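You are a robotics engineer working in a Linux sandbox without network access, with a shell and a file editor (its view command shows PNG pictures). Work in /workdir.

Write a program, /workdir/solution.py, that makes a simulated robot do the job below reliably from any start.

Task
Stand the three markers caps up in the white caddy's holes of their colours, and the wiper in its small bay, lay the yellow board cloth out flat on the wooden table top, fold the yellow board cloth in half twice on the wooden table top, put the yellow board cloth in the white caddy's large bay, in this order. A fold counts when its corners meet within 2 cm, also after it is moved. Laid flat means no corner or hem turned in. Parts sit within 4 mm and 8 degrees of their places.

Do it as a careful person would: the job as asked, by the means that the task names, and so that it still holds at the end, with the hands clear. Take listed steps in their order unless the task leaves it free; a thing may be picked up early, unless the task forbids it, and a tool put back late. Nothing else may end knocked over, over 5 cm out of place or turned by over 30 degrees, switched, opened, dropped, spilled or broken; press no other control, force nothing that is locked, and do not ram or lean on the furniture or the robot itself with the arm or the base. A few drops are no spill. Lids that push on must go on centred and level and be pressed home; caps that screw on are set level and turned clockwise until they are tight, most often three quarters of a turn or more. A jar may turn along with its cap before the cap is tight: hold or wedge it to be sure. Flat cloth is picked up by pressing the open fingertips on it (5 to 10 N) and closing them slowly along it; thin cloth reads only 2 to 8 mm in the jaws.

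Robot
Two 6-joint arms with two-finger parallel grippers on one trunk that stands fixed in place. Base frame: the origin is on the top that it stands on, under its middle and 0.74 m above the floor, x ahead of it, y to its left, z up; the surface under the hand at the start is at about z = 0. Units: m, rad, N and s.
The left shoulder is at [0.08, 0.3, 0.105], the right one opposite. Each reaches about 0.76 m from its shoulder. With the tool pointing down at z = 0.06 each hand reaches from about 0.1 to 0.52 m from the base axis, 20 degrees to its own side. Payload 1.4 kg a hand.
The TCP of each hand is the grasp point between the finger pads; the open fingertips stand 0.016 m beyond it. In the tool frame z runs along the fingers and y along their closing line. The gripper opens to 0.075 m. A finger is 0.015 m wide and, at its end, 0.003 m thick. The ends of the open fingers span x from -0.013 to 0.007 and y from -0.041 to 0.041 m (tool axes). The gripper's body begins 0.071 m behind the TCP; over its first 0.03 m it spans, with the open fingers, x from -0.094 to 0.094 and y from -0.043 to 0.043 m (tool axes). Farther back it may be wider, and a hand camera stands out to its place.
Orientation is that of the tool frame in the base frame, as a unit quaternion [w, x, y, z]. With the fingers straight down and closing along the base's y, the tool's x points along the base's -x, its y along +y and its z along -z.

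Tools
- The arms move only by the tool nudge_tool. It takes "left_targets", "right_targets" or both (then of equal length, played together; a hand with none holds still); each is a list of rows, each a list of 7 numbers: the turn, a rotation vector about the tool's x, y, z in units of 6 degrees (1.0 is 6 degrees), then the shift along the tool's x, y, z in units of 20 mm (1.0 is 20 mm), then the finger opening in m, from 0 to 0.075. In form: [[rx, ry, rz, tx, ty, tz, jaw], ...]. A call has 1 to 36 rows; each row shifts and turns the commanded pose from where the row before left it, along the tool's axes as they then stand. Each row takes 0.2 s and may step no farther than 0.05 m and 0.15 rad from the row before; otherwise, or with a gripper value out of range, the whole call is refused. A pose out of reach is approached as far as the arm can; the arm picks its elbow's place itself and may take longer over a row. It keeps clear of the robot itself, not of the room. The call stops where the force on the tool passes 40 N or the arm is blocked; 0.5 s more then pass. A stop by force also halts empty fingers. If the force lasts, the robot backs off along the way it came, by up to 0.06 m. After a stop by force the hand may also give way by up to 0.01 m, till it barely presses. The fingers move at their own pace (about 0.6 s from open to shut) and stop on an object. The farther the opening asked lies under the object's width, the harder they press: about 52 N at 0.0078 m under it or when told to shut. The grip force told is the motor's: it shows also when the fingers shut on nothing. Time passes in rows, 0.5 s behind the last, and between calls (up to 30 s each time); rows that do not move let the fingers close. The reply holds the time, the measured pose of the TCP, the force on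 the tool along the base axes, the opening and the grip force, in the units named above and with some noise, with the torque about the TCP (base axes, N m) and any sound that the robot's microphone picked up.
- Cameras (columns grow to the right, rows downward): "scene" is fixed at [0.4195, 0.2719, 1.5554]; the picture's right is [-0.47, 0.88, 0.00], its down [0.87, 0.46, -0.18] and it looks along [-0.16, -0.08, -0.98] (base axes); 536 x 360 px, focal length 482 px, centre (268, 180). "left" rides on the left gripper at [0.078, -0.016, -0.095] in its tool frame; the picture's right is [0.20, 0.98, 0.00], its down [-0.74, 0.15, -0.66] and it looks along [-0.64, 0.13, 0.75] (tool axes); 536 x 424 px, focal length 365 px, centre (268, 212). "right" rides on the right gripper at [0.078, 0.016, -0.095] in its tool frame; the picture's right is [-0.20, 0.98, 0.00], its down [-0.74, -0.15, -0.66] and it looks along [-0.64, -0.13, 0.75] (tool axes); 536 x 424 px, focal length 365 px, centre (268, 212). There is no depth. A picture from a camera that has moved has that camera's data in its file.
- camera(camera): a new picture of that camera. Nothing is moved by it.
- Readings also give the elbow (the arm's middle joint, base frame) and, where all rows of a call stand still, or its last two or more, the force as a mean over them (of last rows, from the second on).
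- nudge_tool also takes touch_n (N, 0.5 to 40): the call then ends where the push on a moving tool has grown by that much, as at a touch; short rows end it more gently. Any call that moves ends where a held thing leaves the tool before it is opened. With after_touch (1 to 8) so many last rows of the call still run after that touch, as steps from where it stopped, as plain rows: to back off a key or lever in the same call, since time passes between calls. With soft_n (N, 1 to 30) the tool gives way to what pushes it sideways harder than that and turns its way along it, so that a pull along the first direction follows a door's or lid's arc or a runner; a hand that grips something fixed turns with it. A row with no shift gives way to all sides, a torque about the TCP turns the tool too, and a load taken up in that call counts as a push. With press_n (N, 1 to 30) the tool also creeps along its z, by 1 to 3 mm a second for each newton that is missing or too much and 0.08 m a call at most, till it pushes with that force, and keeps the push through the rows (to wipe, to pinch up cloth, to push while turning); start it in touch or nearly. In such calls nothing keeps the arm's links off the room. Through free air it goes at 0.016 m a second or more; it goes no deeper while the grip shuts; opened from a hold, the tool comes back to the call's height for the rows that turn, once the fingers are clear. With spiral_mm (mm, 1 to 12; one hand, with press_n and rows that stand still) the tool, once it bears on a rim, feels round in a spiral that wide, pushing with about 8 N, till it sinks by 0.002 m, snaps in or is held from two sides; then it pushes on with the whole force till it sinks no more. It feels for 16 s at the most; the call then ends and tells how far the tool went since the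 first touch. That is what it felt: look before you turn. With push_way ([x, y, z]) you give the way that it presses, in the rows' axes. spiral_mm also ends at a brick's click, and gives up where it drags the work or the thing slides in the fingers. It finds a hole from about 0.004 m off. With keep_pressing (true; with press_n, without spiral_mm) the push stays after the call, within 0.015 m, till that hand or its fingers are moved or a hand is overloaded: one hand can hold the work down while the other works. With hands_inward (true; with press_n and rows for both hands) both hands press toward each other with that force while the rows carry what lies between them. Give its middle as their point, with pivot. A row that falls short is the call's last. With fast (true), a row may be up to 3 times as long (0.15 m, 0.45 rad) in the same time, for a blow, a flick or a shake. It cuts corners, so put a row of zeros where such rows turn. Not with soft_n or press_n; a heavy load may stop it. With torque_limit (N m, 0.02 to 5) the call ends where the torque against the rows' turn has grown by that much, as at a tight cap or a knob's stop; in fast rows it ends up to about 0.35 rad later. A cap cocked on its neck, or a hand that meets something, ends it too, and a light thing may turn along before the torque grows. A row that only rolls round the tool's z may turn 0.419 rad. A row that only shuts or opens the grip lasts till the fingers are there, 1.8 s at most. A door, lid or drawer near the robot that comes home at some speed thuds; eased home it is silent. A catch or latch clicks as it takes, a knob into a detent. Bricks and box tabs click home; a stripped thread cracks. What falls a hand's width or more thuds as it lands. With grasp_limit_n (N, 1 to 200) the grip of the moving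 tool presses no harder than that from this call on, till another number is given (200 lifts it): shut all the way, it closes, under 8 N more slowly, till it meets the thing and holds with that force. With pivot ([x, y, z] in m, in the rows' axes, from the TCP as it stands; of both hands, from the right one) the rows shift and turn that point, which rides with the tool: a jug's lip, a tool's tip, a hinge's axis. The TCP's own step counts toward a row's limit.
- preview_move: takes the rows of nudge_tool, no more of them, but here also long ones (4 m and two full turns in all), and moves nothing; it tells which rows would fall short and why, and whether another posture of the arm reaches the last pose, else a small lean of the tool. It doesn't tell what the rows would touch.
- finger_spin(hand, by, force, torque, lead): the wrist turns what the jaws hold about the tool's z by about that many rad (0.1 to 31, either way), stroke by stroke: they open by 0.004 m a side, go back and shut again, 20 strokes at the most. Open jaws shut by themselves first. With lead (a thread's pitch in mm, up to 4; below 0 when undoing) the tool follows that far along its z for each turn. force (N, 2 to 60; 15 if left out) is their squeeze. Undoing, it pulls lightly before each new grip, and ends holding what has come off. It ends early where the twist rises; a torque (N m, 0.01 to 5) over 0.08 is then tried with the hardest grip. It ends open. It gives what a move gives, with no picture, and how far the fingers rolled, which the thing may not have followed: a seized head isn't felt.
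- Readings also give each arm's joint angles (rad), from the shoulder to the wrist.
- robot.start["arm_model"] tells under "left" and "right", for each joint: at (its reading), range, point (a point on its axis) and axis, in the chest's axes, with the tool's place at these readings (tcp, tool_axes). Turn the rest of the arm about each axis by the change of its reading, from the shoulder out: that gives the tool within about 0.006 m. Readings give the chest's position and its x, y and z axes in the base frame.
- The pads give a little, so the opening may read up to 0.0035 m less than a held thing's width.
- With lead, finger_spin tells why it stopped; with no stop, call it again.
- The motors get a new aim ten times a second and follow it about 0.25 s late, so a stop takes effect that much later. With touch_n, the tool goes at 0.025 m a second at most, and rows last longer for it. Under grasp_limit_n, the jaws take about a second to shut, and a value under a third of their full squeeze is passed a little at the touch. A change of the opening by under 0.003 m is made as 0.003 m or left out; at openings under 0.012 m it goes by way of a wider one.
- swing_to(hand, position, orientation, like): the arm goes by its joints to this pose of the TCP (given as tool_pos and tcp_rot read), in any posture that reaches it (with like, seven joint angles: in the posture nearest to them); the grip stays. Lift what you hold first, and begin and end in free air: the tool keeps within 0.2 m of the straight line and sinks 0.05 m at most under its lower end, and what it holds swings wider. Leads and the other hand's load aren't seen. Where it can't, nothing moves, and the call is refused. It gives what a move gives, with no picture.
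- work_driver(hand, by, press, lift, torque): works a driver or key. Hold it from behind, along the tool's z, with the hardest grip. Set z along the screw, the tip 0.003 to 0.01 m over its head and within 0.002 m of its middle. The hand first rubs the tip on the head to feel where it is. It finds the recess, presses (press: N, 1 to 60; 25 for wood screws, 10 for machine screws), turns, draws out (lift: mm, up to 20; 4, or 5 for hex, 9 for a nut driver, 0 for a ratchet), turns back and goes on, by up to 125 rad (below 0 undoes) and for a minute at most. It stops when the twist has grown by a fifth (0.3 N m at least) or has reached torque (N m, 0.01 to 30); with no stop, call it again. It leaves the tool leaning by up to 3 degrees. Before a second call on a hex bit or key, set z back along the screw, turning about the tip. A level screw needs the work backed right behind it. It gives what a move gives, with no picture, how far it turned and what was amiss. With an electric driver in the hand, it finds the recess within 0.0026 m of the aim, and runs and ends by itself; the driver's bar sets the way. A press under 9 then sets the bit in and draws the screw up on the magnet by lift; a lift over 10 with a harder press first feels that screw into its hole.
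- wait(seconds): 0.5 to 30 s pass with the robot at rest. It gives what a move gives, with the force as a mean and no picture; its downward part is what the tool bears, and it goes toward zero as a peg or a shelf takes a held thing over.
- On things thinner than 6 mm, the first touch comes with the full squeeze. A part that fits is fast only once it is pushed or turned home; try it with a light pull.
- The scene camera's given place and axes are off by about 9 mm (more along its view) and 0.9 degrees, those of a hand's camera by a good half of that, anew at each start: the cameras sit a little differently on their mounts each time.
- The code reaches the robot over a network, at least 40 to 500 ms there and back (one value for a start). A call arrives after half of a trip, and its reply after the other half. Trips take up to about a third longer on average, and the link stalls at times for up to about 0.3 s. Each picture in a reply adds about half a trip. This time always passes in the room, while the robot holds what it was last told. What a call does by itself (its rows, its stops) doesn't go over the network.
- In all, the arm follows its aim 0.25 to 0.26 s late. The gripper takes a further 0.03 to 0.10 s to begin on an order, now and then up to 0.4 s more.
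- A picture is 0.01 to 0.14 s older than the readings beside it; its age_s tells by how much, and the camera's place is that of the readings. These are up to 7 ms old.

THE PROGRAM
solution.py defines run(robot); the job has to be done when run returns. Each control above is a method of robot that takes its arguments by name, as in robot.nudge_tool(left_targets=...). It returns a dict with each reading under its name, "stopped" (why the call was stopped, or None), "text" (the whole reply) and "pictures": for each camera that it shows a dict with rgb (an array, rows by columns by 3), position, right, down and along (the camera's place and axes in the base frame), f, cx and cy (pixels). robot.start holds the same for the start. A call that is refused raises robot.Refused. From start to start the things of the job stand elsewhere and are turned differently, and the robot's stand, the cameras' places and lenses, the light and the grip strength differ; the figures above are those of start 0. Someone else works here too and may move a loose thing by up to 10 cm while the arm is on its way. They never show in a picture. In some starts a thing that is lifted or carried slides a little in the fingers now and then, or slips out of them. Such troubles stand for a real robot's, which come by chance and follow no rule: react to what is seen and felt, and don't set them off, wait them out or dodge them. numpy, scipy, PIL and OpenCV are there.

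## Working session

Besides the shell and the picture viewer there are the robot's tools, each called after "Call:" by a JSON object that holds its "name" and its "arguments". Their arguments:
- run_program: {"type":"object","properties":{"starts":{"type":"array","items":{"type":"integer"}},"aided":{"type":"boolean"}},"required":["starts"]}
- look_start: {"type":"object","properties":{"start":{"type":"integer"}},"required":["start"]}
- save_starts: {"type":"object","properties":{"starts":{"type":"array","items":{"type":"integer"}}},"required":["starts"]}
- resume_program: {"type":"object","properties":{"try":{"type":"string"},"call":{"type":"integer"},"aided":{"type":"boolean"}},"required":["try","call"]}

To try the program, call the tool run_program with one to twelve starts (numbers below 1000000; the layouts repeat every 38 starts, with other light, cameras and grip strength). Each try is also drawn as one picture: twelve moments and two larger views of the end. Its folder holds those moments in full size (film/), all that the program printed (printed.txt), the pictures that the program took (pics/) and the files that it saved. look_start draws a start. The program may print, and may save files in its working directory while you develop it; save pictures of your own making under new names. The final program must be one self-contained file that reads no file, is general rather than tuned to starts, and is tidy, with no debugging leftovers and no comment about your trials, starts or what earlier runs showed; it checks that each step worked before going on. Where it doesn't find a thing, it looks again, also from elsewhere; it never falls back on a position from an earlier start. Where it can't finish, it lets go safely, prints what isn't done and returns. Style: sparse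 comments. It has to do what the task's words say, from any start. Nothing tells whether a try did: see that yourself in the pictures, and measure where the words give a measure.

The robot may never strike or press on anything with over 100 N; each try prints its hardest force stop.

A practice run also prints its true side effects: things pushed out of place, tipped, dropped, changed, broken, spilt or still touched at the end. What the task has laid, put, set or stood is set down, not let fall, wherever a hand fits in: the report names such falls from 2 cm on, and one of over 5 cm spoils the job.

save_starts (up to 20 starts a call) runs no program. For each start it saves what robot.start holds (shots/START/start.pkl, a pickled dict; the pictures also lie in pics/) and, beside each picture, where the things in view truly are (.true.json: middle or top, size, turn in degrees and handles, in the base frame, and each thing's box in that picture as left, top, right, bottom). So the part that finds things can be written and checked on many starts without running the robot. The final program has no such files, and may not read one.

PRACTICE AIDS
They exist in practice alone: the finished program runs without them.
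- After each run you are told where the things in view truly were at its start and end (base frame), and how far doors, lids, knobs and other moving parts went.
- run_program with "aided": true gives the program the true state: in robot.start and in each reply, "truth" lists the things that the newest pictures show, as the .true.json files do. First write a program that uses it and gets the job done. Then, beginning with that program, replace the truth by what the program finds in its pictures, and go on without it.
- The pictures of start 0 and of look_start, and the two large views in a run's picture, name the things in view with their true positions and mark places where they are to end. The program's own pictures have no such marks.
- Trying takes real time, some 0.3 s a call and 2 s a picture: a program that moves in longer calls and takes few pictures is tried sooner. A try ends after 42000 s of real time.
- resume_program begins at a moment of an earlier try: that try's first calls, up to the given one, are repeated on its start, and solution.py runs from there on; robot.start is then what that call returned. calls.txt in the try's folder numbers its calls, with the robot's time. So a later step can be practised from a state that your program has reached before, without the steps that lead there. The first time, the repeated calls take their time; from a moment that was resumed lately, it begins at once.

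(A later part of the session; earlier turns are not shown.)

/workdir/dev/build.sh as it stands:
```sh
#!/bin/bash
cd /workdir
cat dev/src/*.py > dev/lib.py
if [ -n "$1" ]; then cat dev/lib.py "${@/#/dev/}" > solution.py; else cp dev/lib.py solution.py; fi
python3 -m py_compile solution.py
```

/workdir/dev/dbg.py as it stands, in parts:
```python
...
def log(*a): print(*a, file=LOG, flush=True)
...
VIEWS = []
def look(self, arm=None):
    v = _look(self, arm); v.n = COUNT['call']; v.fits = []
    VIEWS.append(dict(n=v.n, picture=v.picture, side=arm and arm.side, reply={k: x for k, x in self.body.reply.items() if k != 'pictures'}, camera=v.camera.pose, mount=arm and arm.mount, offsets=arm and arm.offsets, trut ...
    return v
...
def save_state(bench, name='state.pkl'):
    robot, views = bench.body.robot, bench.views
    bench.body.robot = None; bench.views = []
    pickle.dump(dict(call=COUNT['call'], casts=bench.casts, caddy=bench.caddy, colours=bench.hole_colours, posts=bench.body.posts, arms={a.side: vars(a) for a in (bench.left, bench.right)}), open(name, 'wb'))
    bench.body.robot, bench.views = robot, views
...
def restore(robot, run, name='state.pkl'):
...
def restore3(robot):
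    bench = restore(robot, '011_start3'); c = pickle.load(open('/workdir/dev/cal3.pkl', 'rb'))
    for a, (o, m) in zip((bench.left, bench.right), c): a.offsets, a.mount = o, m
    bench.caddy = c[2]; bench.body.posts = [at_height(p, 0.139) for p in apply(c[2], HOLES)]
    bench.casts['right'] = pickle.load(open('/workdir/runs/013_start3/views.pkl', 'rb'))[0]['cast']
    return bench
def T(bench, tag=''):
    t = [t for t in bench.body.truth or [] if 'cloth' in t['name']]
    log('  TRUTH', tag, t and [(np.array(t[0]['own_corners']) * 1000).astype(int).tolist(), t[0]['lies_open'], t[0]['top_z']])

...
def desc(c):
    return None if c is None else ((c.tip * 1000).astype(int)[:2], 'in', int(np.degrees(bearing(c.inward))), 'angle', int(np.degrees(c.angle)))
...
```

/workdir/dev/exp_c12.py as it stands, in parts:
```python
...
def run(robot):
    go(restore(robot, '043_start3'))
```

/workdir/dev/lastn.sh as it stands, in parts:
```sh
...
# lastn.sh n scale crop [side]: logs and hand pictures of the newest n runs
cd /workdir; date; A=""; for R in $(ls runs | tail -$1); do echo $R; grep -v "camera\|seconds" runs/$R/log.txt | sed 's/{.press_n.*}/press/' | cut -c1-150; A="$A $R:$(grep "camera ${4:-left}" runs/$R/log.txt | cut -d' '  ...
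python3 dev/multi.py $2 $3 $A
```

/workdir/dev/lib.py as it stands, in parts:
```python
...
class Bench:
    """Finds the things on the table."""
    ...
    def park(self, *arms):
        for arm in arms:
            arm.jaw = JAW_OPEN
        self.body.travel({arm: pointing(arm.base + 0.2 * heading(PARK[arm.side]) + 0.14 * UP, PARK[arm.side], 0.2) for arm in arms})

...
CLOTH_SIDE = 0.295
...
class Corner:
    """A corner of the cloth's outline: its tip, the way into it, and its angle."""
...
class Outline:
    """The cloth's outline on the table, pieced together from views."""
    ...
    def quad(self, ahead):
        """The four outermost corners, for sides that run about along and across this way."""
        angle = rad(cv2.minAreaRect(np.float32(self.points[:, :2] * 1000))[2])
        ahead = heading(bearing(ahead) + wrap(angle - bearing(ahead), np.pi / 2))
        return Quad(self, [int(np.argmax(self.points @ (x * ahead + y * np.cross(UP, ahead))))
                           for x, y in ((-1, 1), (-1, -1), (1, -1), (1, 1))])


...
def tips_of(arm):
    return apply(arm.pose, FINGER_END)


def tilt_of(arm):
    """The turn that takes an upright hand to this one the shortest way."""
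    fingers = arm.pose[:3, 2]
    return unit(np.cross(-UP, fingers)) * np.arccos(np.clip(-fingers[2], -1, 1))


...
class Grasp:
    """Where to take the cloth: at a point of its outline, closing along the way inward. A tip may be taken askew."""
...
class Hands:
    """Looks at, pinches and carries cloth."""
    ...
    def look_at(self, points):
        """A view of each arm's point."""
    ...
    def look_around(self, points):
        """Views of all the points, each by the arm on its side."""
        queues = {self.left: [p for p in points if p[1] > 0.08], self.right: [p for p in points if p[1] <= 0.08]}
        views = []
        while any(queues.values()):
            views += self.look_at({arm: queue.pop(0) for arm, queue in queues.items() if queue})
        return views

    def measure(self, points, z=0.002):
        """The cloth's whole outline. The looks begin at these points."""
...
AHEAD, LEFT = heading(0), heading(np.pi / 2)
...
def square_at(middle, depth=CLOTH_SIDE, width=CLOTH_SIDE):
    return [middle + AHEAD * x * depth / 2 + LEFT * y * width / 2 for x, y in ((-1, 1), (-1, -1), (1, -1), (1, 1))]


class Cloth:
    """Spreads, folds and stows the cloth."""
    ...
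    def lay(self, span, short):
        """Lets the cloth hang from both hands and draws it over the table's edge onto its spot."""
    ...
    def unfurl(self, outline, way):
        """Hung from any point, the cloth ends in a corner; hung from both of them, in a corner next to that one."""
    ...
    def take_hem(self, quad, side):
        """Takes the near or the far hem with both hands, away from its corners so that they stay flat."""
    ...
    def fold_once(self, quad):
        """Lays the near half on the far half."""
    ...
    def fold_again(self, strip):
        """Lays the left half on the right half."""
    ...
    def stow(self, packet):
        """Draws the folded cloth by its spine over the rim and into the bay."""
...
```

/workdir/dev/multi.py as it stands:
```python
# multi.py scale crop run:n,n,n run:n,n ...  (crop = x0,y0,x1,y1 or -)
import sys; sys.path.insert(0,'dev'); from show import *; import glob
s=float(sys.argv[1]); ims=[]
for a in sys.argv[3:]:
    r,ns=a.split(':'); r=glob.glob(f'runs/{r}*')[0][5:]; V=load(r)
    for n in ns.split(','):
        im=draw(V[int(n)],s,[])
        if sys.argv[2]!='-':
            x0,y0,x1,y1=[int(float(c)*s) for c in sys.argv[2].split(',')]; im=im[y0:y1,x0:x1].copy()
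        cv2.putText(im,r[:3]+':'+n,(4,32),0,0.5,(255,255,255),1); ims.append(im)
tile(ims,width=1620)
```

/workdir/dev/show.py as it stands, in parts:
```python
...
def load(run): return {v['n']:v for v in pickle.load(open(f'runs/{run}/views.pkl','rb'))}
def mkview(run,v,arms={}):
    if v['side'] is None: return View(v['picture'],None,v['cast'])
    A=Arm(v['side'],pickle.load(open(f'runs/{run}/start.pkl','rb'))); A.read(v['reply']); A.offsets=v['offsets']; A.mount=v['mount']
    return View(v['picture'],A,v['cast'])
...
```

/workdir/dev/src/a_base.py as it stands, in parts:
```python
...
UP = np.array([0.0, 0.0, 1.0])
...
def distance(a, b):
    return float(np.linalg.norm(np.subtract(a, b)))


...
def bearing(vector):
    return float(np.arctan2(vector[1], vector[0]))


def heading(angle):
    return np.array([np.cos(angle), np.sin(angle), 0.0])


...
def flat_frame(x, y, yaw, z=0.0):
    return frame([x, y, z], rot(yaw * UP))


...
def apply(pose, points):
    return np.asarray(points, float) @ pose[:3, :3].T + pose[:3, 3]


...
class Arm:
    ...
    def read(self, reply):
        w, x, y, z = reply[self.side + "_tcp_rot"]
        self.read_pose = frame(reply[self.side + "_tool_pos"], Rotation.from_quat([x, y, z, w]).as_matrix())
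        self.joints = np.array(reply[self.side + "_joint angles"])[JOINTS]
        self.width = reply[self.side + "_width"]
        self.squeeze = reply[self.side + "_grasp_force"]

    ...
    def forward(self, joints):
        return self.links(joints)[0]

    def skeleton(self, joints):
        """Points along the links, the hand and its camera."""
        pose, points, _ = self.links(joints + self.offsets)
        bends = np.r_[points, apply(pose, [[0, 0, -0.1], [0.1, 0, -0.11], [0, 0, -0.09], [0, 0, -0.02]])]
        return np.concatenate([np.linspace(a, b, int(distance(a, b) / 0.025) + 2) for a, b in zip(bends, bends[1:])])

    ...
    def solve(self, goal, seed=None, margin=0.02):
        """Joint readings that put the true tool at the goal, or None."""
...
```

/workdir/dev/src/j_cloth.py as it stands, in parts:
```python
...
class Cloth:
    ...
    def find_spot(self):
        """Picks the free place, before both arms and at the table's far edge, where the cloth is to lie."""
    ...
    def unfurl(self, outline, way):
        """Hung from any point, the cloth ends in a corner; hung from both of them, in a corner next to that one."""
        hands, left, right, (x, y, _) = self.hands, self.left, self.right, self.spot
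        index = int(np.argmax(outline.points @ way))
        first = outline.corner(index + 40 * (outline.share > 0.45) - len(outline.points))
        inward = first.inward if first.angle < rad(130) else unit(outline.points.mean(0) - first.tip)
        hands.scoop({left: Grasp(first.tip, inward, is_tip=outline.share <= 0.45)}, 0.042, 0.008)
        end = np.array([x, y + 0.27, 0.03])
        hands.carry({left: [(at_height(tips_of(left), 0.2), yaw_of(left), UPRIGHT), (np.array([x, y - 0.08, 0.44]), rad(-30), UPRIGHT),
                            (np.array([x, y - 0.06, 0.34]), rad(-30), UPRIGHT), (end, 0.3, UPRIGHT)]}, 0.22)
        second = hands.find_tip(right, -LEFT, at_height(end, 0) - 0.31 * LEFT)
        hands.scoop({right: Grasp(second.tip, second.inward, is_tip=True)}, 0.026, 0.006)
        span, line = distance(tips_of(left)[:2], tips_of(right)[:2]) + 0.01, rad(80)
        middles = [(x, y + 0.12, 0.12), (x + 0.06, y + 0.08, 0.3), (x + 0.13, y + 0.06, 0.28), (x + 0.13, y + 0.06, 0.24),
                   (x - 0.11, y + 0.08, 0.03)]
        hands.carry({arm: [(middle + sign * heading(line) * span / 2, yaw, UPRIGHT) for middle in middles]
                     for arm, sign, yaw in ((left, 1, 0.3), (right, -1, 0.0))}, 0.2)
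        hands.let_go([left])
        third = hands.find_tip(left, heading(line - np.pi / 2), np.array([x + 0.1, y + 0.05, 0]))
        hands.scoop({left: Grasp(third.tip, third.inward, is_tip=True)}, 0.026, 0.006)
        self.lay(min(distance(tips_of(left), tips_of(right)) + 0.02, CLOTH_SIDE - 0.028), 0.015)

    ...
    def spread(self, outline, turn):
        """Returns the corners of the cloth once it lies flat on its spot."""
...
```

View /workdir/view/a.png

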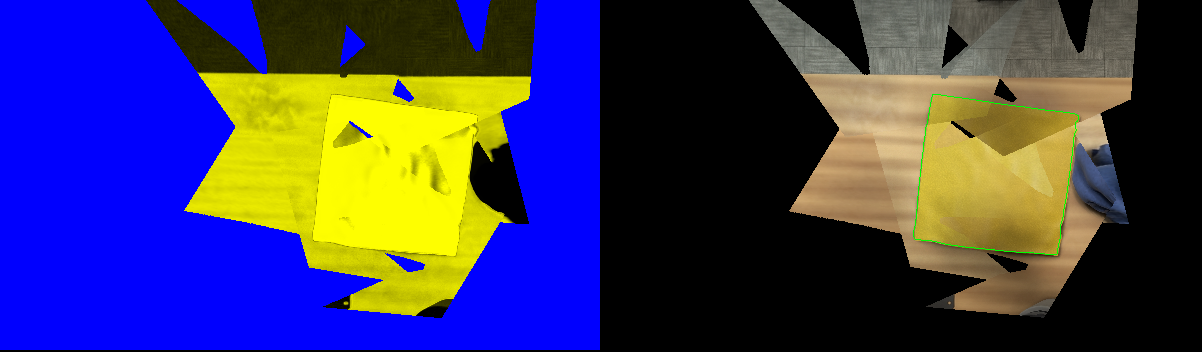

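```bash
cd /workdir; cat > dev/dry2.py <<'E'
import sys,pickle; sys.path.insert(0,'dev'); import lib; from lib import *
np.set_printoptions(linewidth=200, suppress=True, precision=3)
class Fake:
    def __init__(s): s.start=pickle.load(open('/workdir/runs/011_start3/start.pkl','rb'))
b=Bench(Fake()); body=b.body; L,R=b.left,b.right
def gap(): return np.linalg.norm(L.skeleton(L.joints)[:,None]-R.skeleton(R.joints),axis=2).min()
def selfgap(a):
    P=a.forward(a.joints); pts=apply(P,[[0.1,0,-0.11],[0.08,0,-0.07],[0,0,-0.07],[-0.05,0,-0.07]]); sk=a.skeleton(a.joints)[:14]; sk=np.r_[sk,[a.base+0.02*UP]]
    return np.linalg.norm(pts[:,None]-sk,axis=2).min()
def play(paths, openings=None, **o):
    g=9; sg=9
    for k in range(len(next(iter(paths.values())))):
        for a,path in paths.items():
            q=a.solve(path[k],a.joints,margin=-0.05)
            if q is None: print('   no IK',a.side,path[k][:3,3]); continue
            a.joints=q; sg=min(sg,selfgap(a))
        g=min(g,gap())
    for a in paths:
        a.read_pose=a.forward(a.joints); a.squeeze=5
        if openings is not None: a.jaw*=openings[-1]
    print('  rows',k+1,'gap %.3f self %.3f'%(g,sg),*[(a.side[0],(tips_of(a)*1000).astype(int).tolist(),np.degrees(a.joints).astype(int).tolist(),int(np.degrees(np.linalg.norm(tilt_of(a))))) for a in paths])
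body.play=play
Hands.look=lambda s,a=None:None
class O:
    def __init__(s,*a): pass
    def tip(s,*a): return None
lib.Outline=O; Grasp.in_sight=lambda s,o:s.point
P=lambda *a:np.array(a,float)
def poly(c):
    o=Outline.__new__(Outline); c=np.array(c); o.points=np.concatenate([np.linspace(a,b,int(distance(a,b)/.002),endpoint=False) for a,b in zip(c,np.roll(c,-1,0))])
    o.share=cv2.contourArea(np.float32(c[:,:2]))/CLOTH_SIDE**2; o.found=True; o.seen=np.ones(len(o.points),bool); return o
if __name__=='__main__':
    c=Cloth(b); c.spot=P(.33,.115,0); c.table_edge=.5; b.caddy=flat_frame(.303,.665,0); H=c.hands
    b.park(L,R); H.look_at({L:P(.42,.2,0),R:P(.3,-.06,0)})
    def ft(arm,way,near): H.look_at({arm:near}); return Corner(near,-heading(bearing(way)+.8),-heading(bearing(way)-.8))
    H.find_tip=ft
    print('unfurl'); c.unfurl(poly([P(.315,.405,0),P(.2,.53,0),P(.08,.46,0),P(.19,.33,0)]),AHEAD)
    print('measure'); H.look_around(square_at(c.spot)); q=poly(square_at(c.spot)).quad(AHEAD)
    print('relay'); c.take_hem(q,2); c.lay(distance(tips_of(L),tips_of(R)),0.012)
    print('measure'); H.look_around(square_at(c.spot))
    outs=[poly(square_at(c.spot+AHEAD*.074,.148)),poly(square_at(c.spot+AHEAD*.074-LEFT*.074,.148,.148)),None]
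    def ms(points,z): H.look_around(points); return outs.pop(0)
    H.measure=ms
    print('fold1'); s=c.fold_once(q); print('fold2'); p=c.fold_again(s); print('stow'); c.stow(p)
E
python3 dev/dry2.py
```

```text
  rows 8 gap 0.562 self 0.093 ('l', [201, 441, 123], [-44, -16, 114, 70, 89, 0], 11) ('r', [259, -282, 123], [4, -16, 114, 70, 89, 0], 11)
  rows 10 gap 0.228 self 0.097 ('l', [393, 201, 108], [16, 27, 69, 82, 89, 0], 0) ('r', [278, -75, 108], [45, 19, 81, 78, 89, 0], 0)
unfurl
  rows 16 gap 0.238 self 0.143 ('l', [302, 406, 29], [-30, 10, 111, 60, 92, 51], 3)
  rows 4 gap 0.355 self 0.210 ('l', [302, 406, -1], [-30, 12, 116, 53, 92, 51], 4)
  rows 2 gap 0.366 self 0.212 ('l', [302, 406, -1], [-30, 12, 116, 53, 92, 51], 4)
  rows 7 gap 0.366 self 0.212 ('l', [301, 406, -1], [-30, 12, 116, 53, 92, 51], 4)
  rows 36 gap 0.109 self 0.127 ('l', [329, 384, 29], [-17, 15, 105, 59, 89, 0], 0)
  rows 4 gap 0.286 self 0.147 ('r', [298, 40, 108], [54, 35, 56, 78, 90, 0], 9)
  rows 11 gap 0.274 self 0.162 ('r', [329, 81, 28], [49, 53, 45, 78, 87, 49], 4)
  rows 4 gap 0.276 self 0.237 ('r', [329, 81, -2], [49, 52, 53, 70, 87, 49], 3)
  rows 2 gap 0.277 self 0.250 ('r', [329, 81, -2], [49, 52, 53, 70, 87, 49], 3)
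  rows 7 gap 0.276 self 0.249 ('r', [329, 82, -2], [49, 53, 52, 71, 87, 49], 4)
  rows 20 gap 0.264 self 0.080 ('l', [247, 348, 29], [-15, -3, 126, 57, 89, 2], 0) ('r', [192, 41, 29], [62, 26, 89, 63, 89, 62], 0)
  rows 1 gap 0.264 self 0.080 ('l', [247, 348, 29], [-15, -3, 126, 57, 89, 2], 0)
  rows 3 gap 0.263 self 0.082 ('l', [247, 348, 79], [-15, -6, 117, 69, 89, 2], 0)
  rows 8 gap 0.138 self 0.091 ('l', [403, 168, 108], [20, 33, 61, 85, 89, 0], 0)
  rows 14 gap 0.144 self 0.137 ('l', [423, 166, 28], [26, 33, 79, 70, 88, -73], 4)
  rows 4 gap 0.136 self 0.296 ('l', [423, 166, -2], [26, 35, 84, 64, 88, -73], 4)
  rows 2 gap 0.136 self 0.305 ('l', [423, 166, -2], [26, 35, 84, 64, 88, -73], 4)
  rows 7 gap 0.136 self 0.305 ('l', [422, 166, -2], [26, 34, 84, 64, 88, -73], 4)
  rows 34 gap 0.138 self 0.121 ('l', [197, 248, 9], [17, -28, 147, 56, 73, -71], 17) ('r', [197, -18, 9], [63, 7, 119, 38, 82, -25], 17)
  rows 1 gap 0.239 self 0.121 ('l', [197, 248, 9], [17, -28, 147, 56, 73, -71], 17) ('r', [197, -18, 9], [63, 7, 119, 38, 82, -25], 17)
  rows 3 gap 0.239 self 0.121 ('l', [197, 248, 59], [17, -30, 136, 68, 73, -71], 17) ('r', [197, -18, 59], [63, 4, 110, 49, 82, -25], 17)
measure
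  rows 6 gap 0.199 self 0.128 ('l', [260, 263, 108], [22, -12, 115, 76, 89, -69], 0) ('r', [167, -54, 108], [66, 9, 94, 76, 89, 0], 0)
  rows 13 gap 0.188 self 0.132 ('l', [444, 259, 108], [5, 35, 57, 83, 90, 0], 3) ('r', [429, -56, 108], [33, 40, 49, 78, 90, 0], 12)
relay
  rows 15 gap 0.205 self 0.144 ('l', [468, 217, 29], [9, 36, 72, 71, 72, -79], 17) ('r', [468, 12, 28], [34, 64, 23, 82, 70, -53], 21)
  rows 4 gap 0.205 self 0.251 ('l', [468, 217, -2], [9, 38, 77, 64, 72, -79], 17) ('r', [468, 12, -2], [34, 60, 38, 71, 70, -53], 21)
  rows 2 gap 0.205 self 0.272 ('l', [468, 217, -2], [9, 38, 77, 64, 72, -79], 17) ('r', [468, 12, -2], [34, 60, 38, 71, 70, -53], 21)
  rows 7 gap 0.205 self 0.272 ('l', [467, 217, -2], [10, 37, 78, 64, 72, -79], 17) ('r', [467, 12, -2], [34, 59, 39, 71, 70, -52], 21)
  rows 27 gap 0.169 self 0.125 ('l', [194, 217, 9], [28, -27, 146, 51, 75, -60], 17) ('r', [194, 12, 9], [66, 12, 112, 38, 83, -22], 17)
  rows 1 gap 0.169 self 0.125 ('l', [194, 217, 9], [28, -27, 146, 51, 75, -60], 17) ('r', [194, 12, 9], [66, 12, 112, 38, 83, -22], 17)
  rows 3 gap 0.169 self 0.120 ('l', [194, 217, 59], [28, -29, 136, 64, 75, -60], 17) ('r', [194, 12, 59], [66, 9, 104, 50, 83, -22], 17)
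measure
  rows 6 gap 0.169 self 0.125 ('l', [260, 263, 108], [22, -12, 115, 76, 89, -69], 0) ('r', [167, -54, 108], [66, 9, 94, 76, 89, 0], 0)
  rows 13 gap 0.188 self 0.132 ('l', [444, 259, 108], [5, 35, 57, 83, 90, 0], 3) ('r', [429, -56, 108], [33, 40, 49, 78, 90, 0], 12)
fold1
  rows 15 gap 0.151 self 0.114 ('l', [191, 217, 28], [32, -33, 145, 55, 77, -57], 17) ('r', [191, 12, 28], [68, 9, 112, 40, 87, -21], 17)
  rows 4 gap 0.167 self 0.116 ('l', [191, 217, -1], [32, -31, 151, 47, 77, -57], 17) ('r', [191, 12, -2], [68, 12, 116, 33, 87, -21], 17)
  rows 2 gap 0.167 self 0.122 ('l', [191, 217, -1], [32, -31, 151, 47, 77, -57], 17) ('r', [191, 12, -2], [68, 12, 116, 33, 87, -21], 17)
  rows 7 gap 0.167 self 0.122 ('l', [192, 217, -1], [31, -31, 151, 47, 77, -57], 17) ('r', [192, 12, -2], [68, 12, 116, 33, 87, -21], 17)
  rows 11 gap 0.168 self 0.124 ('l', [381, 217, 79], [13, 11, 97, 67, 73, -77], 17) ('r', [381, 12, 79], [43, 36, 62, 69, 77, -45], 17)
  rows 6 gap 0.187 self 0.254 ('l', [462, 217, 10], [10, 31, 84, 60, 73, -79], 17) ('r', [462, 12, 10], [37, 56, 43, 70, 76, -52], 17)
  rows 1 gap 0.191 self 0.271 ('l', [462, 217, 10], [10, 31, 84, 60, 73, -79], 17) ('r', [462, 12, 10], [37, 56, 43, 70, 76, -52], 17)
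  rows 3 gap 0.191 self 0.253 ('l', [462, 217, 60], [10, 30, 75, 70, 73, -79], 17) ('r', [462, 12, 60], [37, 54, 34, 77, 76, -52], 18)
  rows 14 gap 0.198 self 0.142 ('l', [377, 259, 108], [7, 21, 79, 79, 89, 0], 0) ('r', [369, -52, 108], [38, 34, 59, 80, 90, 0], 6)
fold2
  rows 8 gap 0.284 self 0.093 ('r', [259, -282, 123], [4, -16, 114, 70, 89, 0], 11)
  rows 4 gap 0.543 self 0.145 ('l', [409, 248, 29], [5, 29, 85, 64, 86, 5], 3)
  rows 4 gap 0.543 self 0.183 ('l', [409, 248, -1], [5, 31, 89, 58, 86, 5], 3)
  rows 2 gap 0.544 self 0.192 ('l', [409, 248, -1], [5, 31, 89, 58, 86, 5], 3)
  rows 7 gap 0.543 self 0.192 ('l', [409, 247, -1], [5, 31, 89, 58, 86, 5], 4)
  rows 10 gap 0.361 self 0.164 ('l', [409, 69, 79], [30, 42, 52, 82, 89, 30], 2)
  rows 6 gap 0.285 self 0.184 ('l', [409, -7, 10], [37, 56, 43, 77, 89, 37], 2)
  rows 1 gap 0.285 self 0.213 ('l', [409, -7, 10], [37, 56, 43, 77, 89, 37], 2)
  rows 3 gap 0.286 self 0.210 ('l', [409, -7, 60], [37, 49, 44, 78, 89, 37], 7)
  rows 7 gap 0.292 self 0.148 ('l', [373, 93, 108], [33, 31, 63, 81, 90, 0], 3)
stow
  rows 8 gap 0.363 self 0.148 ('l', [403, 108, 30], [23, 34, 77, 64, 82, 23], 8)
  rows 4 gap 0.412 self 0.209 ('l', [403, 108, 0], [23, 36, 81, 58, 82, 23], 7)
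  rows 2 gap 0.413 self 0.220 ('l', [403, 108, 0], [23, 36, 81, 58, 82, 23], 7)
  rows 7 gap 0.404 self 0.220 ('l', [403, 98, 0], [24, 37, 80, 58, 82, 24], 8)
  rows 20 gap 0.404 self 0.163 ('l', [359, 634, 59], [-43, 50, 43, 83, 90, -43], 2)
  rows 8 gap 0.600 self 0.213 ('l', [359, 727, 17], [-50, 66, 22, 81, 90, -50], 10)
  rows 1 gap 0.600 self 0.238 ('l', [359, 727, 17], [-50, 66, 22, 81, 90, -50], 10)
  rows 3 gap 0.600 self 0.240 ('l', [359, 727, 67], [-50, 57, 28, 78, 91, -50], 15)
  rows 10 gap 0.600 self 0.156 ('l', [335, 624, 108], [-49, 39, 50, 81, 90, 0], 9)
```

```bash
cd /workdir; python3 - <<'E'
import sys; sys.path.insert(0,'dev')
from dry2 import *
from show import load,mkview
V=load('043_start3')
for n in (186,190,196): a=mkview('043_start3',V[n]).arm; print(n,selfgap(a),np.degrees(a.joints))
def sub(p,a,b):
    s=open(p).read(); assert s.count(a)==1,(p,a,s.count(a)); open(p,'w').write(s.replace(a,b))
sub('dev/src/j_cloth.py','''        index = int(np.argmax(outline.points @ way))
''','''        self.bench.park(right)
        index = int(np.argmax(outline.points @ way))
''')
E
cat > dev/dbgc.py <<'E'
def mm(x): return (np.array(x) * 1000).round().astype(int).tolist()
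def spy(cls, name, before=None, after=None):
    f = getattr(cls, name)
    def g(self, *a, **k):
        if before: before(self, *a, **k)
        try: r = f(self, *a, **k)
        except (Lost, Failed) as e:
            if not hasattr(e, 'told'): e.told = 1; log('  !!', name, e)
            raise
        if after: after(self, r, *a, **k)
        return r
    setattr(cls, name, g)
def stage(name):
    def before(self, *a, **k):
        log('==', name, 'call', COUNT['call'], time.strftime('%H:%M:%S'))
        save_state(self.bench, 'state%d.pkl' % COUNT['call'])
        pickle.dump((name, getattr(self, 'spot', 0), getattr(self, 'table_edge', 0), a), open('stage%d.pkl' % COUNT['call'], 'wb'))
        pickle.dump(VIEWS, open('views.pkl', 'wb'))
    return before
for _n in ('unfurl', 'take_hem', 'lay', 'fold_once', 'fold_again', 'stow'): spy(Cloth, _n, stage(_n))
spy(Cloth, 'find_spot', None, lambda s, r: log('  spot', mm(s.spot), s.table_edge))
spy(Cloth, 'fold_over', None, lambda s, r, *a: log('  met', mm(r)))
def told_quad(s, q, *a): log('  quad %.2f' % q.share, mm(q.corners[:, :2]), mm(q.lengths), 'dents', mm(q.dents), np.degrees(q.skews).astype(int))
spy(Outline, 'quad', None, told_quad)
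spy(Hands, 'measure', None, lambda s, o, *a: (T(s.bench, 'measured'), log('  share %.2f' % o.share)))
spy(Hands, 'find_tip', None, lambda s, c, *a: (T(s.bench, 'tip'), log('  tip', desc(c))))
spy(Grasp, 'in_sight', None, lambda s, p, *a: log('  sight', mm(s.point), p is not None and mm(p - s.point)))
spy(Hands, 'scoop', None, lambda s, r, grasps, *a, **k: ([s.bench.look(arm) for arm in grasps], T(s.bench, 'closed')) if PEEK else None)
spy(Hands, 'carry')
PEEK = True
def resume(robot, run, call):
    bench = restore(robot, run, 'state%d.pkl' % call); name, spot, edge, a = pickle.load(open(f'/workdir/runs/{run}/stage{call}.pkl', 'rb'))
    cloth = Cloth(bench); cloth.spot, cloth.table_edge = spot, edge
    return cloth, a
E
cat > dev/exp_d1.py <<'E'
@guarded
def run(robot):
    bench = restore3(robot); cloth = Cloth(bench)
    cloth.find_spot()
    outline = cloth.hands.measure([np.array([0.25, 0.42, 0])], 0.01)
    cloth.stow(cloth.fold_again(cloth.fold_once(cloth.spread(outline, 0))))
E
dev/build.sh dbg.py dbgc.py exp_d1.py
```

```text
186 0.10934715329840548 [ 31.112 -39.419 138.312  70.875  75.688 -65.317]
190 0.10255357093573596 [ 31.226 -37.815 153.61   53.915  75.    -66.291]
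196 0.12273007835252996 [ 27.617 -28.705 142.323  61.478  73.281 -69.614]
```

Call:
{"name": "resume_program", "arguments": {"try": "011_start3", "call": 106, "aided": true}}

```text
start 3: the program ran to its end; ended at 230 s after 10 calls; force stops 0; side effects: none; picture: runs/046_start3/film.png
truly, at the start (base frame, m): red board marker middle [0.311, 0.286, 0.01], turned 88.0 degrees; green board marker middle [0.401, 0.379, 0.01], turned 79.0 degrees; blue board marker middle [0.386, 0.459, 0.01], turned 90.0 degrees; orange board wiper middle [0.406, 0.526, 0.015], turned -180.0 degrees; yellow board cloth middle [0.189, 0.436, 0.018], its own corners [[0.189, 0.353, 0.001], [0.083, 0.466, 0.002], [0.147, 0.486, 0.019], [0.291, 0.414, 0.001]], 29% lying open; wooden table top top [0.151, 0.035, 0.0], turned 90.0 degrees; white caddy's large bay top [0.36, 0.665, 0.005], turned 90.0 degrees; white caddy middle [0.303, 0.665, 0.025], turned 90.0 degrees; blue t-shirt middle [0.267, -0.162, 0.025], its own corners (two of the hem, then the upper outer ends) [[0.353, -0.161, 0.002], [0.269, -0.129, 0.014], [0.29, -0.261, 0.001], [0.283, -0.088, 0.001]], the middle of its top edge [0.201, -0.249, 0.003], 19% lying open; folded blue t-shirt middle [0.315, -0.532, 0.031], turned 91.0 degrees; folded blue t-shirt middle [0.307, -0.537, 0.01], turned 89.0 degrees
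truly, at the end (base frame, m): red board marker middle [0.173, 0.606, 0.072], turned 4.0 degrees; green board marker middle [0.173, 0.664, 0.072], turned -3.0 degrees; blue board marker middle [0.172, 0.727, 0.072], turned 3.0 degrees; orange board wiper middle [0.228, 0.666, 0.02], turned -90.0 degrees; yellow board cloth middle [0.189, 0.436, 0.018], its own corners [[0.189, 0.353, 0.001], [0.083, 0.466, 0.002], [0.147, 0.486, 0.019], [0.291, 0.414, 0.001]], 29% lying open; wooden table top top [0.151, 0.035, 0.0], turned 90.0 degrees; white caddy's large bay top [0.36, 0.665, 0.005], turned 90.0 degrees; blue t-shirt middle [0.267, -0.162, 0.025], its own corners (two of the hem, then the upper outer ends) [[0.353, -0.161, 0.002], [0.269, -0.129, 0.014], [0.29, -0.261, 0.001], [0.283, -0.088, 0.001]], the middle of its top edge [0.201, -0.249, 0.003], 19% lying open; white caddy middle [0.304, 0.665, 0.025], turned 90.0 degrees
^^^
  File "solution.py", line 1715, in run
    cloth.stow(cloth.fold_again(cloth.fold_once(cloth.spread(outline, 0))))
                                                ~~~~~~~~~~~~^^^^^^^^^^^^
  File "solution.py", line 1528, in spread
    self.unfurl(outline, heading(rad([0, -50, 40][(turn + attempt) % 3])))
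    ~~~~~~~~~~~^^^^^^^^^^^^^^^^^^^^^^^^^^^^^^^^^^^^^^^^^^^^^^^^^^^^^^^^^^^
  File "solution.py", line 1680, in g
    if before: before(self, *a, **k)
               ~~~~~~^^^^^^^^^^^^^^^
  File "solution.py", line 1692, in before
    pickle.dump((name, getattr(self, 'spot', 0), getattr(self, 'table_edge', 0), a), open('stage%d.pkl' % COUNT['call'], 'wb'))
    ~~~~~~~~~~~^^^^^^^^^^^^^^^^^^^^^^^^^^^^^^^^^^^^^^^^^^^^^^^^^^^^^^^^^^^^^^^^^^^^^^^^^^^^^^^^^^^^^^^^^^^^^^^^^^^^^^^^^^^^^^^^
_pickle.PicklingError: Can't pickle <class '<run_path>.Outline'>: import of module '<run_path>' failed
```

```bash
cd /workdir; R=$(ls runs | tail -1); grep -v "camera" runs/$R/log.txt | sed 's/{.press_n.*}/press/' | cut -c1-190
```

```text
1 t216.1 {'seconds': 0.5}  
108 t218.6 l8 [391.6 200.5 125.9] w75.0 g0 f0 roll0.1 r8 [279.5 -75.6 123.8] w75.0 g0 f0 roll0.4   
  spot [329, 116, 0] 0.4980000000000005
111 t222.7 l8 [235.  402.7 125.2] w75.0 g0 f1 roll0.2   
113 t225.2 l4 [214.3 497.6 124.7] w75.0 g0 f-2 roll0.2   
115 t229.0 l10 [144.1 493.8 125.9] w75.0 g0 f2 roll-0.1   
  TRUTH measured [[[189, 353, 1], [83, 466, 2], [147, 486, 19], [291, 414, 1]], 0.29, 0.054]
  share 0.28
  quad 0.28 [[107, 474], [156, 345], [312, 397], [232, 519]] [139, 164, 146, 133] dents [22, 10, 25, 24] [ 1  2 14 13]
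== unfurl call 116 17:12:09
Traceback (most recent call last):
  File "solution.py", line 1642, in run
    try: f(robot)
         ~^^^^^^^
  File "solution.py", line 1715, in run
    cloth.stow(cloth.fold_again(cloth.fold_once(cloth.spread(outline, 0))))
                                                ~~~~~~~~~~~~^^^^^^^^^^^^
  File "solution.py", line 1528, in spread
    self.unfurl(outline, heading(rad([0, -50, 40][(turn + attempt) % 3])))
    ~~~~~~~~~~~^^^^^^^^^^^^^^^^^^^^^^^^^^^^^^^^^^^^^^^^^^^^^^^^^^^^^^^^^^^
  File "solution.py", line 1680, in g
    if before: before(self, *a, **k)
               ~~~~~~^^^^^^^^^^^^^^^
  File "solution.py", line 1692, in before
    pickle.dump((name, getattr(self, 'spot', 0), getattr(self, 'table_edge', 0), a), open('stage%d.pkl' % COUNT['call'], 'wb'))
    ~~~~~~~~~~~^^^^^^^^^^^^^^^^^^^^^^^^^^^^^^^^^^^^^^^^^^^^^^^^^^^^^^^^^^^^^^^^^^^^^^^^^^^^^^^^^^^^^^^^^^^^^^^^^^^^^^^^^^^^^^^^
_pickle.PicklingError: Can't pickle <class '<run_path>.Outline'>: import of module '<run_path>' failed
```

```bash
cd /workdir; python3 - <<'E'
def sub(p,a,b):
    s=open(p).read(); assert s.count(a)==1,(p,a,s.count(a)); open(p,'w').write(s.replace(a,b))
sub('dev/dbgc.py',"getattr(self, 'table_edge', 0), a), open","getattr(self, 'table_edge', 0), [(type(x).__name__, vars(x)) if hasattr(x, '__dict__') else (None, x) for x in a]), open")
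sub('dev/dbgc.py',"    return cloth, a\n","""    def thaw(kind, x):
        if kind is None: return x
        o = object.__new__(globals()[kind]); vars(o).update(x); return o
    return cloth, [thaw(*x) for x in a]
""")
E
dev/build.sh dbg.py dbgc.py exp_d1.py
cat > dev/lg.sh <<'E'
#!/bin/bash
# lg.sh [run] [grep -v pattern]: short log
cd /workdir; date; R=${1:-$(ls runs | tail -1)}; R=$(ls runs | grep "^$R" | head -1); echo $R
grep -v "camera${2:+\|$2}" runs/$R/log.txt | sed 's/{.press_n.*}/press/; s/\.[0-9] / /g; s/\.[0-9]\]/]/g; s/\. / /g; s/  */ /g; s/, /,/g' | cut -c1-${W:-170}
E
chmod +x dev/lg.sh
```

```text
(no output)
```

Call:
{"name": "resume_program", "arguments": {"try": "011_start3", "call": 106, "aided": true}}

```text
start 3: the program ran to its end; ended at 359 s after 57 calls; force stops 0; side effects: board cloth is still touched; picture: runs/047_start3/film.png
truly, at the start (base frame, m): red board marker middle [0.311, 0.286, 0.01], turned 88.0 degrees; green board marker middle [0.401, 0.379, 0.01], turned 79.0 degrees; blue board marker middle [0.386, 0.459, 0.01], turned 90.0 degrees; orange board wiper middle [0.406, 0.526, 0.015], turned -180.0 degrees; yellow board cloth middle [0.189, 0.436, 0.018], its own corners [[0.189, 0.353, 0.001], [0.083, 0.466, 0.002], [0.147, 0.486, 0.019], [0.291, 0.414, 0.001]], 29% lying open; wooden table top top [0.151, 0.035, 0.0], turned 90.0 degrees; white caddy's large bay top [0.36, 0.665, 0.005], turned 90.0 degrees; white caddy middle [0.303, 0.665, 0.025], turned 90.0 degrees; blue t-shirt middle [0.267, -0.162, 0.025], its own corners (two of the hem, then the upper outer ends) [[0.353, -0.161, 0.002], [0.269, -0.129, 0.014], [0.29, -0.261, 0.001], [0.283, -0.088, 0.001]], the middle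 of its top edge [0.201, -0.249, 0.003], 19% lying open; folded blue t-shirt middle [0.315, -0.532, 0.031], turned 91.0 degrees; folded blue t-shirt middle [0.307, -0.537, 0.01], turned 89.0 degrees
truly, at the end (base frame, m): red board marker middle [0.173, 0.606, 0.072], turned 4.0 degrees; green board marker middle [0.173, 0.664, 0.072], turned -3.0 degrees; blue board marker middle [0.172, 0.727, 0.072], turned 3.0 degrees; orange board wiper middle [0.228, 0.666, 0.02], turned -90.0 degrees; yellow board cloth middle [0.316, 0.093, 0.002], its own corners [[0.19, 0.258, 0.001], [0.155, -0.024, 0.014], [0.43, -0.065, 0.021], [0.481, 0.21, 0.016]], 95% lying open; wooden table top top [0.151, 0.035, 0.0], turned 90.0 degrees; white caddy's large bay top [0.36, 0.665, 0.005], turned 90.0 degrees; blue t-shirt middle [0.267, -0.162, 0.025], its own corners (two of the hem, then the upper outer ends) [[0.353, -0.161, 0.002], [0.269, -0.129, 0.014], [0.29, -0.261, 0.001], [0.283, -0.088, 0.001]], the middle of its top edge [0.201, -0.249, 0.003], 19% lying open
Traceback (most recent call last):
  File "solution.py", line 1642, in run
    try: f(robot)
         ~^^^^^^^
  File "solution.py", line 1718, in run
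    cloth.stow(cloth.fold_again(cloth.fold_once(cloth.spread(outline, 0))))
                                                ~~~~~~~~~~~~^^^^^^^^^^^^
  File "solution.py", line 1525, in spread
    self.take_hem(quad, side)
    ~~~~~~~~~~~~~^^^^^^^^^^^^
  File "solution.py", line 1681, in g
    try: r = f(self, *a, **k)
             ~^^^^^^^^^^^^^^^
  File "solution.py", line 1507, in take_hem
    self.hands.scoop(grasps, 0.028, 0.005)
    ~~~~~~~~~~~~~~~~^^^^^^^^^^^^^^^^^^^^^^
  File "solution.py", line 1681, in g
    try: r = f(self, *a, **k)
             ~^^^^^^^^^^^^^^^
  File "solution.py", line 1355, in scoop
    raise Lost("the fingers closed on nothing")
<run_path>.Lost: the fingers closed on nothing
```

```bash
cd /workdir; sed -i 's/s\/\\.\[0-9\] \/ \/g; //' dev/lg.sh; dev/lg.sh
```

```text
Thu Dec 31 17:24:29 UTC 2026
047_start3
1 t216.1 {'seconds': 0.5} 
108 t218.8 l8 [391.4 200.4 125] w75.0 g0 f-2 roll0.1 r8 [279.9 -75.4 123] w75.0 g0 f1 roll0.2 
 spot [329,116,0] 0.4980000000000005
111 t222.7 l8 [234.3 402.2 125] w75.0 g0 f1 roll0.1 
113 t225.3 l4 [211.7 498.2 125] w75.0 g0 f-1 roll0.2 
115 t229.0 l10 [144.1 494.5 125] w75.0 g0 f-1 roll0.2 
 TRUTH measured [[[189,353,1],[83,466,2],[147,486,19],[291,414,1]],0.29,0.054]
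 share 0.28
 quad 0.28 [[108,476],[156,345],[312,398],[232,519]] [140,165,145,131] dents [22,11,25,24] [ 0 1 14 14]
== unfurl call 116 17:13:24
117 t232.3 r7 [ 259.6 -280.7 142] w75.0 g0 f0 roll-0.1 
118 t234.9 l8 [307.5 426.2 48] w42.0 g0 f1 roll-3.6 
 sight [314,439,0] [1,-6,0]
120 t237.3 l4 [306.2 423.7 15] w42.0 g0 f4 roll-3.9 
121 t238.8 l2 [306.1 423.8 15] w42.0 g0 f6 roll-4.0 press 
122 t246.6 l7 [301.4 423 15] w7.1 g7 f9 roll-4.5 press 
 TRUTH closed [[[190,349,1],[83,466,2],[151,481,27],[296,422,0]],0.29,0.053]
124 t262.3 l31 [333.7 382.8 36] w2.8 g9 f1 roll-0.4 
125 t265.3 r10 [302.1 45.8 124] w75.0 g0 f-4 roll0.1 
 TRUTH tip [[[330,137,4],[253,110,1],[385,204,10],[337,369,1]],0.33,0.036]
 tip (array([275,102]),'in',94,'angle',52)
127 t269.0 r10 [278.5 105.2 46] w26.1 g0 f1 roll3.7 
 sight [275,102,0] [7,1,0]
129 t271.5 r4 [283.2 111 16] w26.1 g0 f1 roll4.4 
130 t272.8 r2 [283 111.1 15] w26.1 g0 f5 roll4.6 press 
131 t280.9 r7 [284.7 117.8 14] w2.5 g14 f7 roll6.3 press 
 TRUTH closed [[[331,138,4],[268,119,13],[385,205,8],[337,369,1]],0.33,0.036]
133 t293.6 l20 [249.1 333.6 46 ] w2.8 g9 f0 roll-0.3 r20 [197.8 55.3 25] w2.5 g13 f1 roll-3.2 
134 t295.0 l1 [248 334.5 45] w39.8 g0 f-1 roll-0.1 
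135 t296.6 l3 [245.6 333.8 94] w39.8 g0 f-1 roll-0.1 
136 t299.0 l7 [396.8 175.5 128] w74.8 g0 f-1 roll0.1 
 TRUTH tip [[[434,159,1],[178,51,13],[346,195,3],[250,357,2]],0.58,0.034]
 tip (array([433,154]),'in',164,'angle',91)
138 t303.8 l15 [426.5 150 46] w25.8 g0 f0 roll-4.0 
 sight [433,154,0] [-1,2,0]
140 t306.2 l4 [426.6 155.6 13] w25.9 g0 f2 roll-3.9 
141 t307.5 l2 [426.8 155.6 13] w25.8 g0 f5 roll-3.9 press 
142 t310.9 l7 [425.2 156.6 13] w1.8 g36 f8 roll-3.4 press 
 TRUTH closed [[[423,164,2],[179,51,14],[352,189,4],[259,356,2]],0.57,0.033]
== lay call 143 17:20:37
144 t321.7 l33 [405.8 183.6 59] w2.1 g3 f-0 roll-4.5 r33 [212.8 29.5 86 ] w2.5 g14 f-1 roll2.6 stopped in row 5 (left hand): the held thing left the tool; the commanded p
145 t328.7 l30 [197 253.2 28 ] w2.0 g3 f1 roll0.3 r30 [200 -15.7 28] w1.9 g58 f2 roll-1.0 
146 t330.1 l1 [196.2 253.9 28] w40.0 g0 f0 roll0.4 r1 [198.5 -18.3 28] w39.9 g0 f0 roll-0.6 
147 t331.7 l3 [195.2 250.9 74] w40.0 g0 f-0 roll-0.2 r3 [198.9 -20.9 73 ] w39.9 g0 f-2 roll-0.1 
148 t333.9 l6 [260.4 262.2 126 ] w75.0 g0 f-2 roll0.2 r6 [165.2 -52.8 128] w74.9 g0 f-1 roll0.4 
151 t338.8 l13 [445.8 259.4 127] w75.0 g0 f-1 roll0.4 r13 [422 -61.3 124] w74.9 g0 f-1 roll-0.5 
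154 t344.9 l17 [212.4 161.1 124] w75.0 g0 f2 roll-0.1 
156 t347.3 r3 [380.7 -85.2 123] w74.9 g0 f-2 roll-0.1 
 TRUTH measured [[[182,254,1],[227,-23,7],[429,-76,1],[472,211,21]],0.92,0.022]
 share 0.91
 quad 0.91 [[187,251],[193,-25],[426,-82],[483,203]] [276,240,291,300] dents [15,18,3,10] [10 14 2 2]
== take_hem call 157 17:23:19
158 t351.7 l10 [467.3 159.5 50] w28.4 g0 f0 roll-3.4 r10 [424.4 -38.5 45] w28.3 g0 f0 roll4.2 
 sight [474,159,0] [-3,1,0]
 sight [435,-37,0] [1,0,0]
161 t354.9 l4 [465.1 163.2 14] w28.3 g0 f5 roll-4.0 r4 [427 -35.9 19] w28.3 g0 f1 roll3.7 
162 t356.2 l2 [465 163.1 14] w28.3 g0 f6 roll-3.9 r2 [426.3 -36.3 12] w28.2 g0 f2 roll3.7 press 
163 t358.3 l7 [467.8 161.2 16] w13.9 g0 f1 roll-2.7 r7 [428.2 -33.9 13] w10.8 g13 f1 roll3.4 press stopped in row 4 (left hand): the held thing left the tool; the command
 !! scoop the fingers closed on nothing
Traceback (most recent call last):
 File "solution.py",line 1642,in run
 try: f(robot)
 ~^^^^^^^
 File "solution.py",line 1718,in run
 cloth.stow(cloth.fold_again(cloth.fold_once(cloth.spread(outline,0))))
 ~~~~~~~~~~~~^^^^^^^^^^^^
 File "solution.py",line 1525,in spread
 self.take_hem(quad,side)
 ~~~~~~~~~~~~~^^^^^^^^^^^^
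 File "solution.py",line 1681,in g
 try: r = f(self,*a,**k)
 ~^^^^^^^^^^^^^^^
 File "solution.py",line 1507,in take_hem
 self.hands.scoop(grasps,0.028,0.005)
 ~~~~~~~~~~~~~~~~^^^^^^^^^^^^^^^^^^^^^^
 File "solution.py",line 1681,in g
 try: r = f(self,*a,**k)
 ~^^^^^^^^^^^^^^^
 File "solution.py",line 1355,in scoop
 raise Lost("the fingers closed on nothing")
<run_path>.Lost: the fingers closed on nothing
```

```bash
cd /workdir; python3 dev/multi.py 0.6 - 047_start3:119,123,126,128,132,137,139,143,149,150,152,153,155,159,160; sed -n 143,146p runs/047_start3/calls.txt
```

```text
143 311.3 s camera
144 321.7 s nudge_tool
145 328.7 s nudge_tool
146 330.1 s nudge_tool
```

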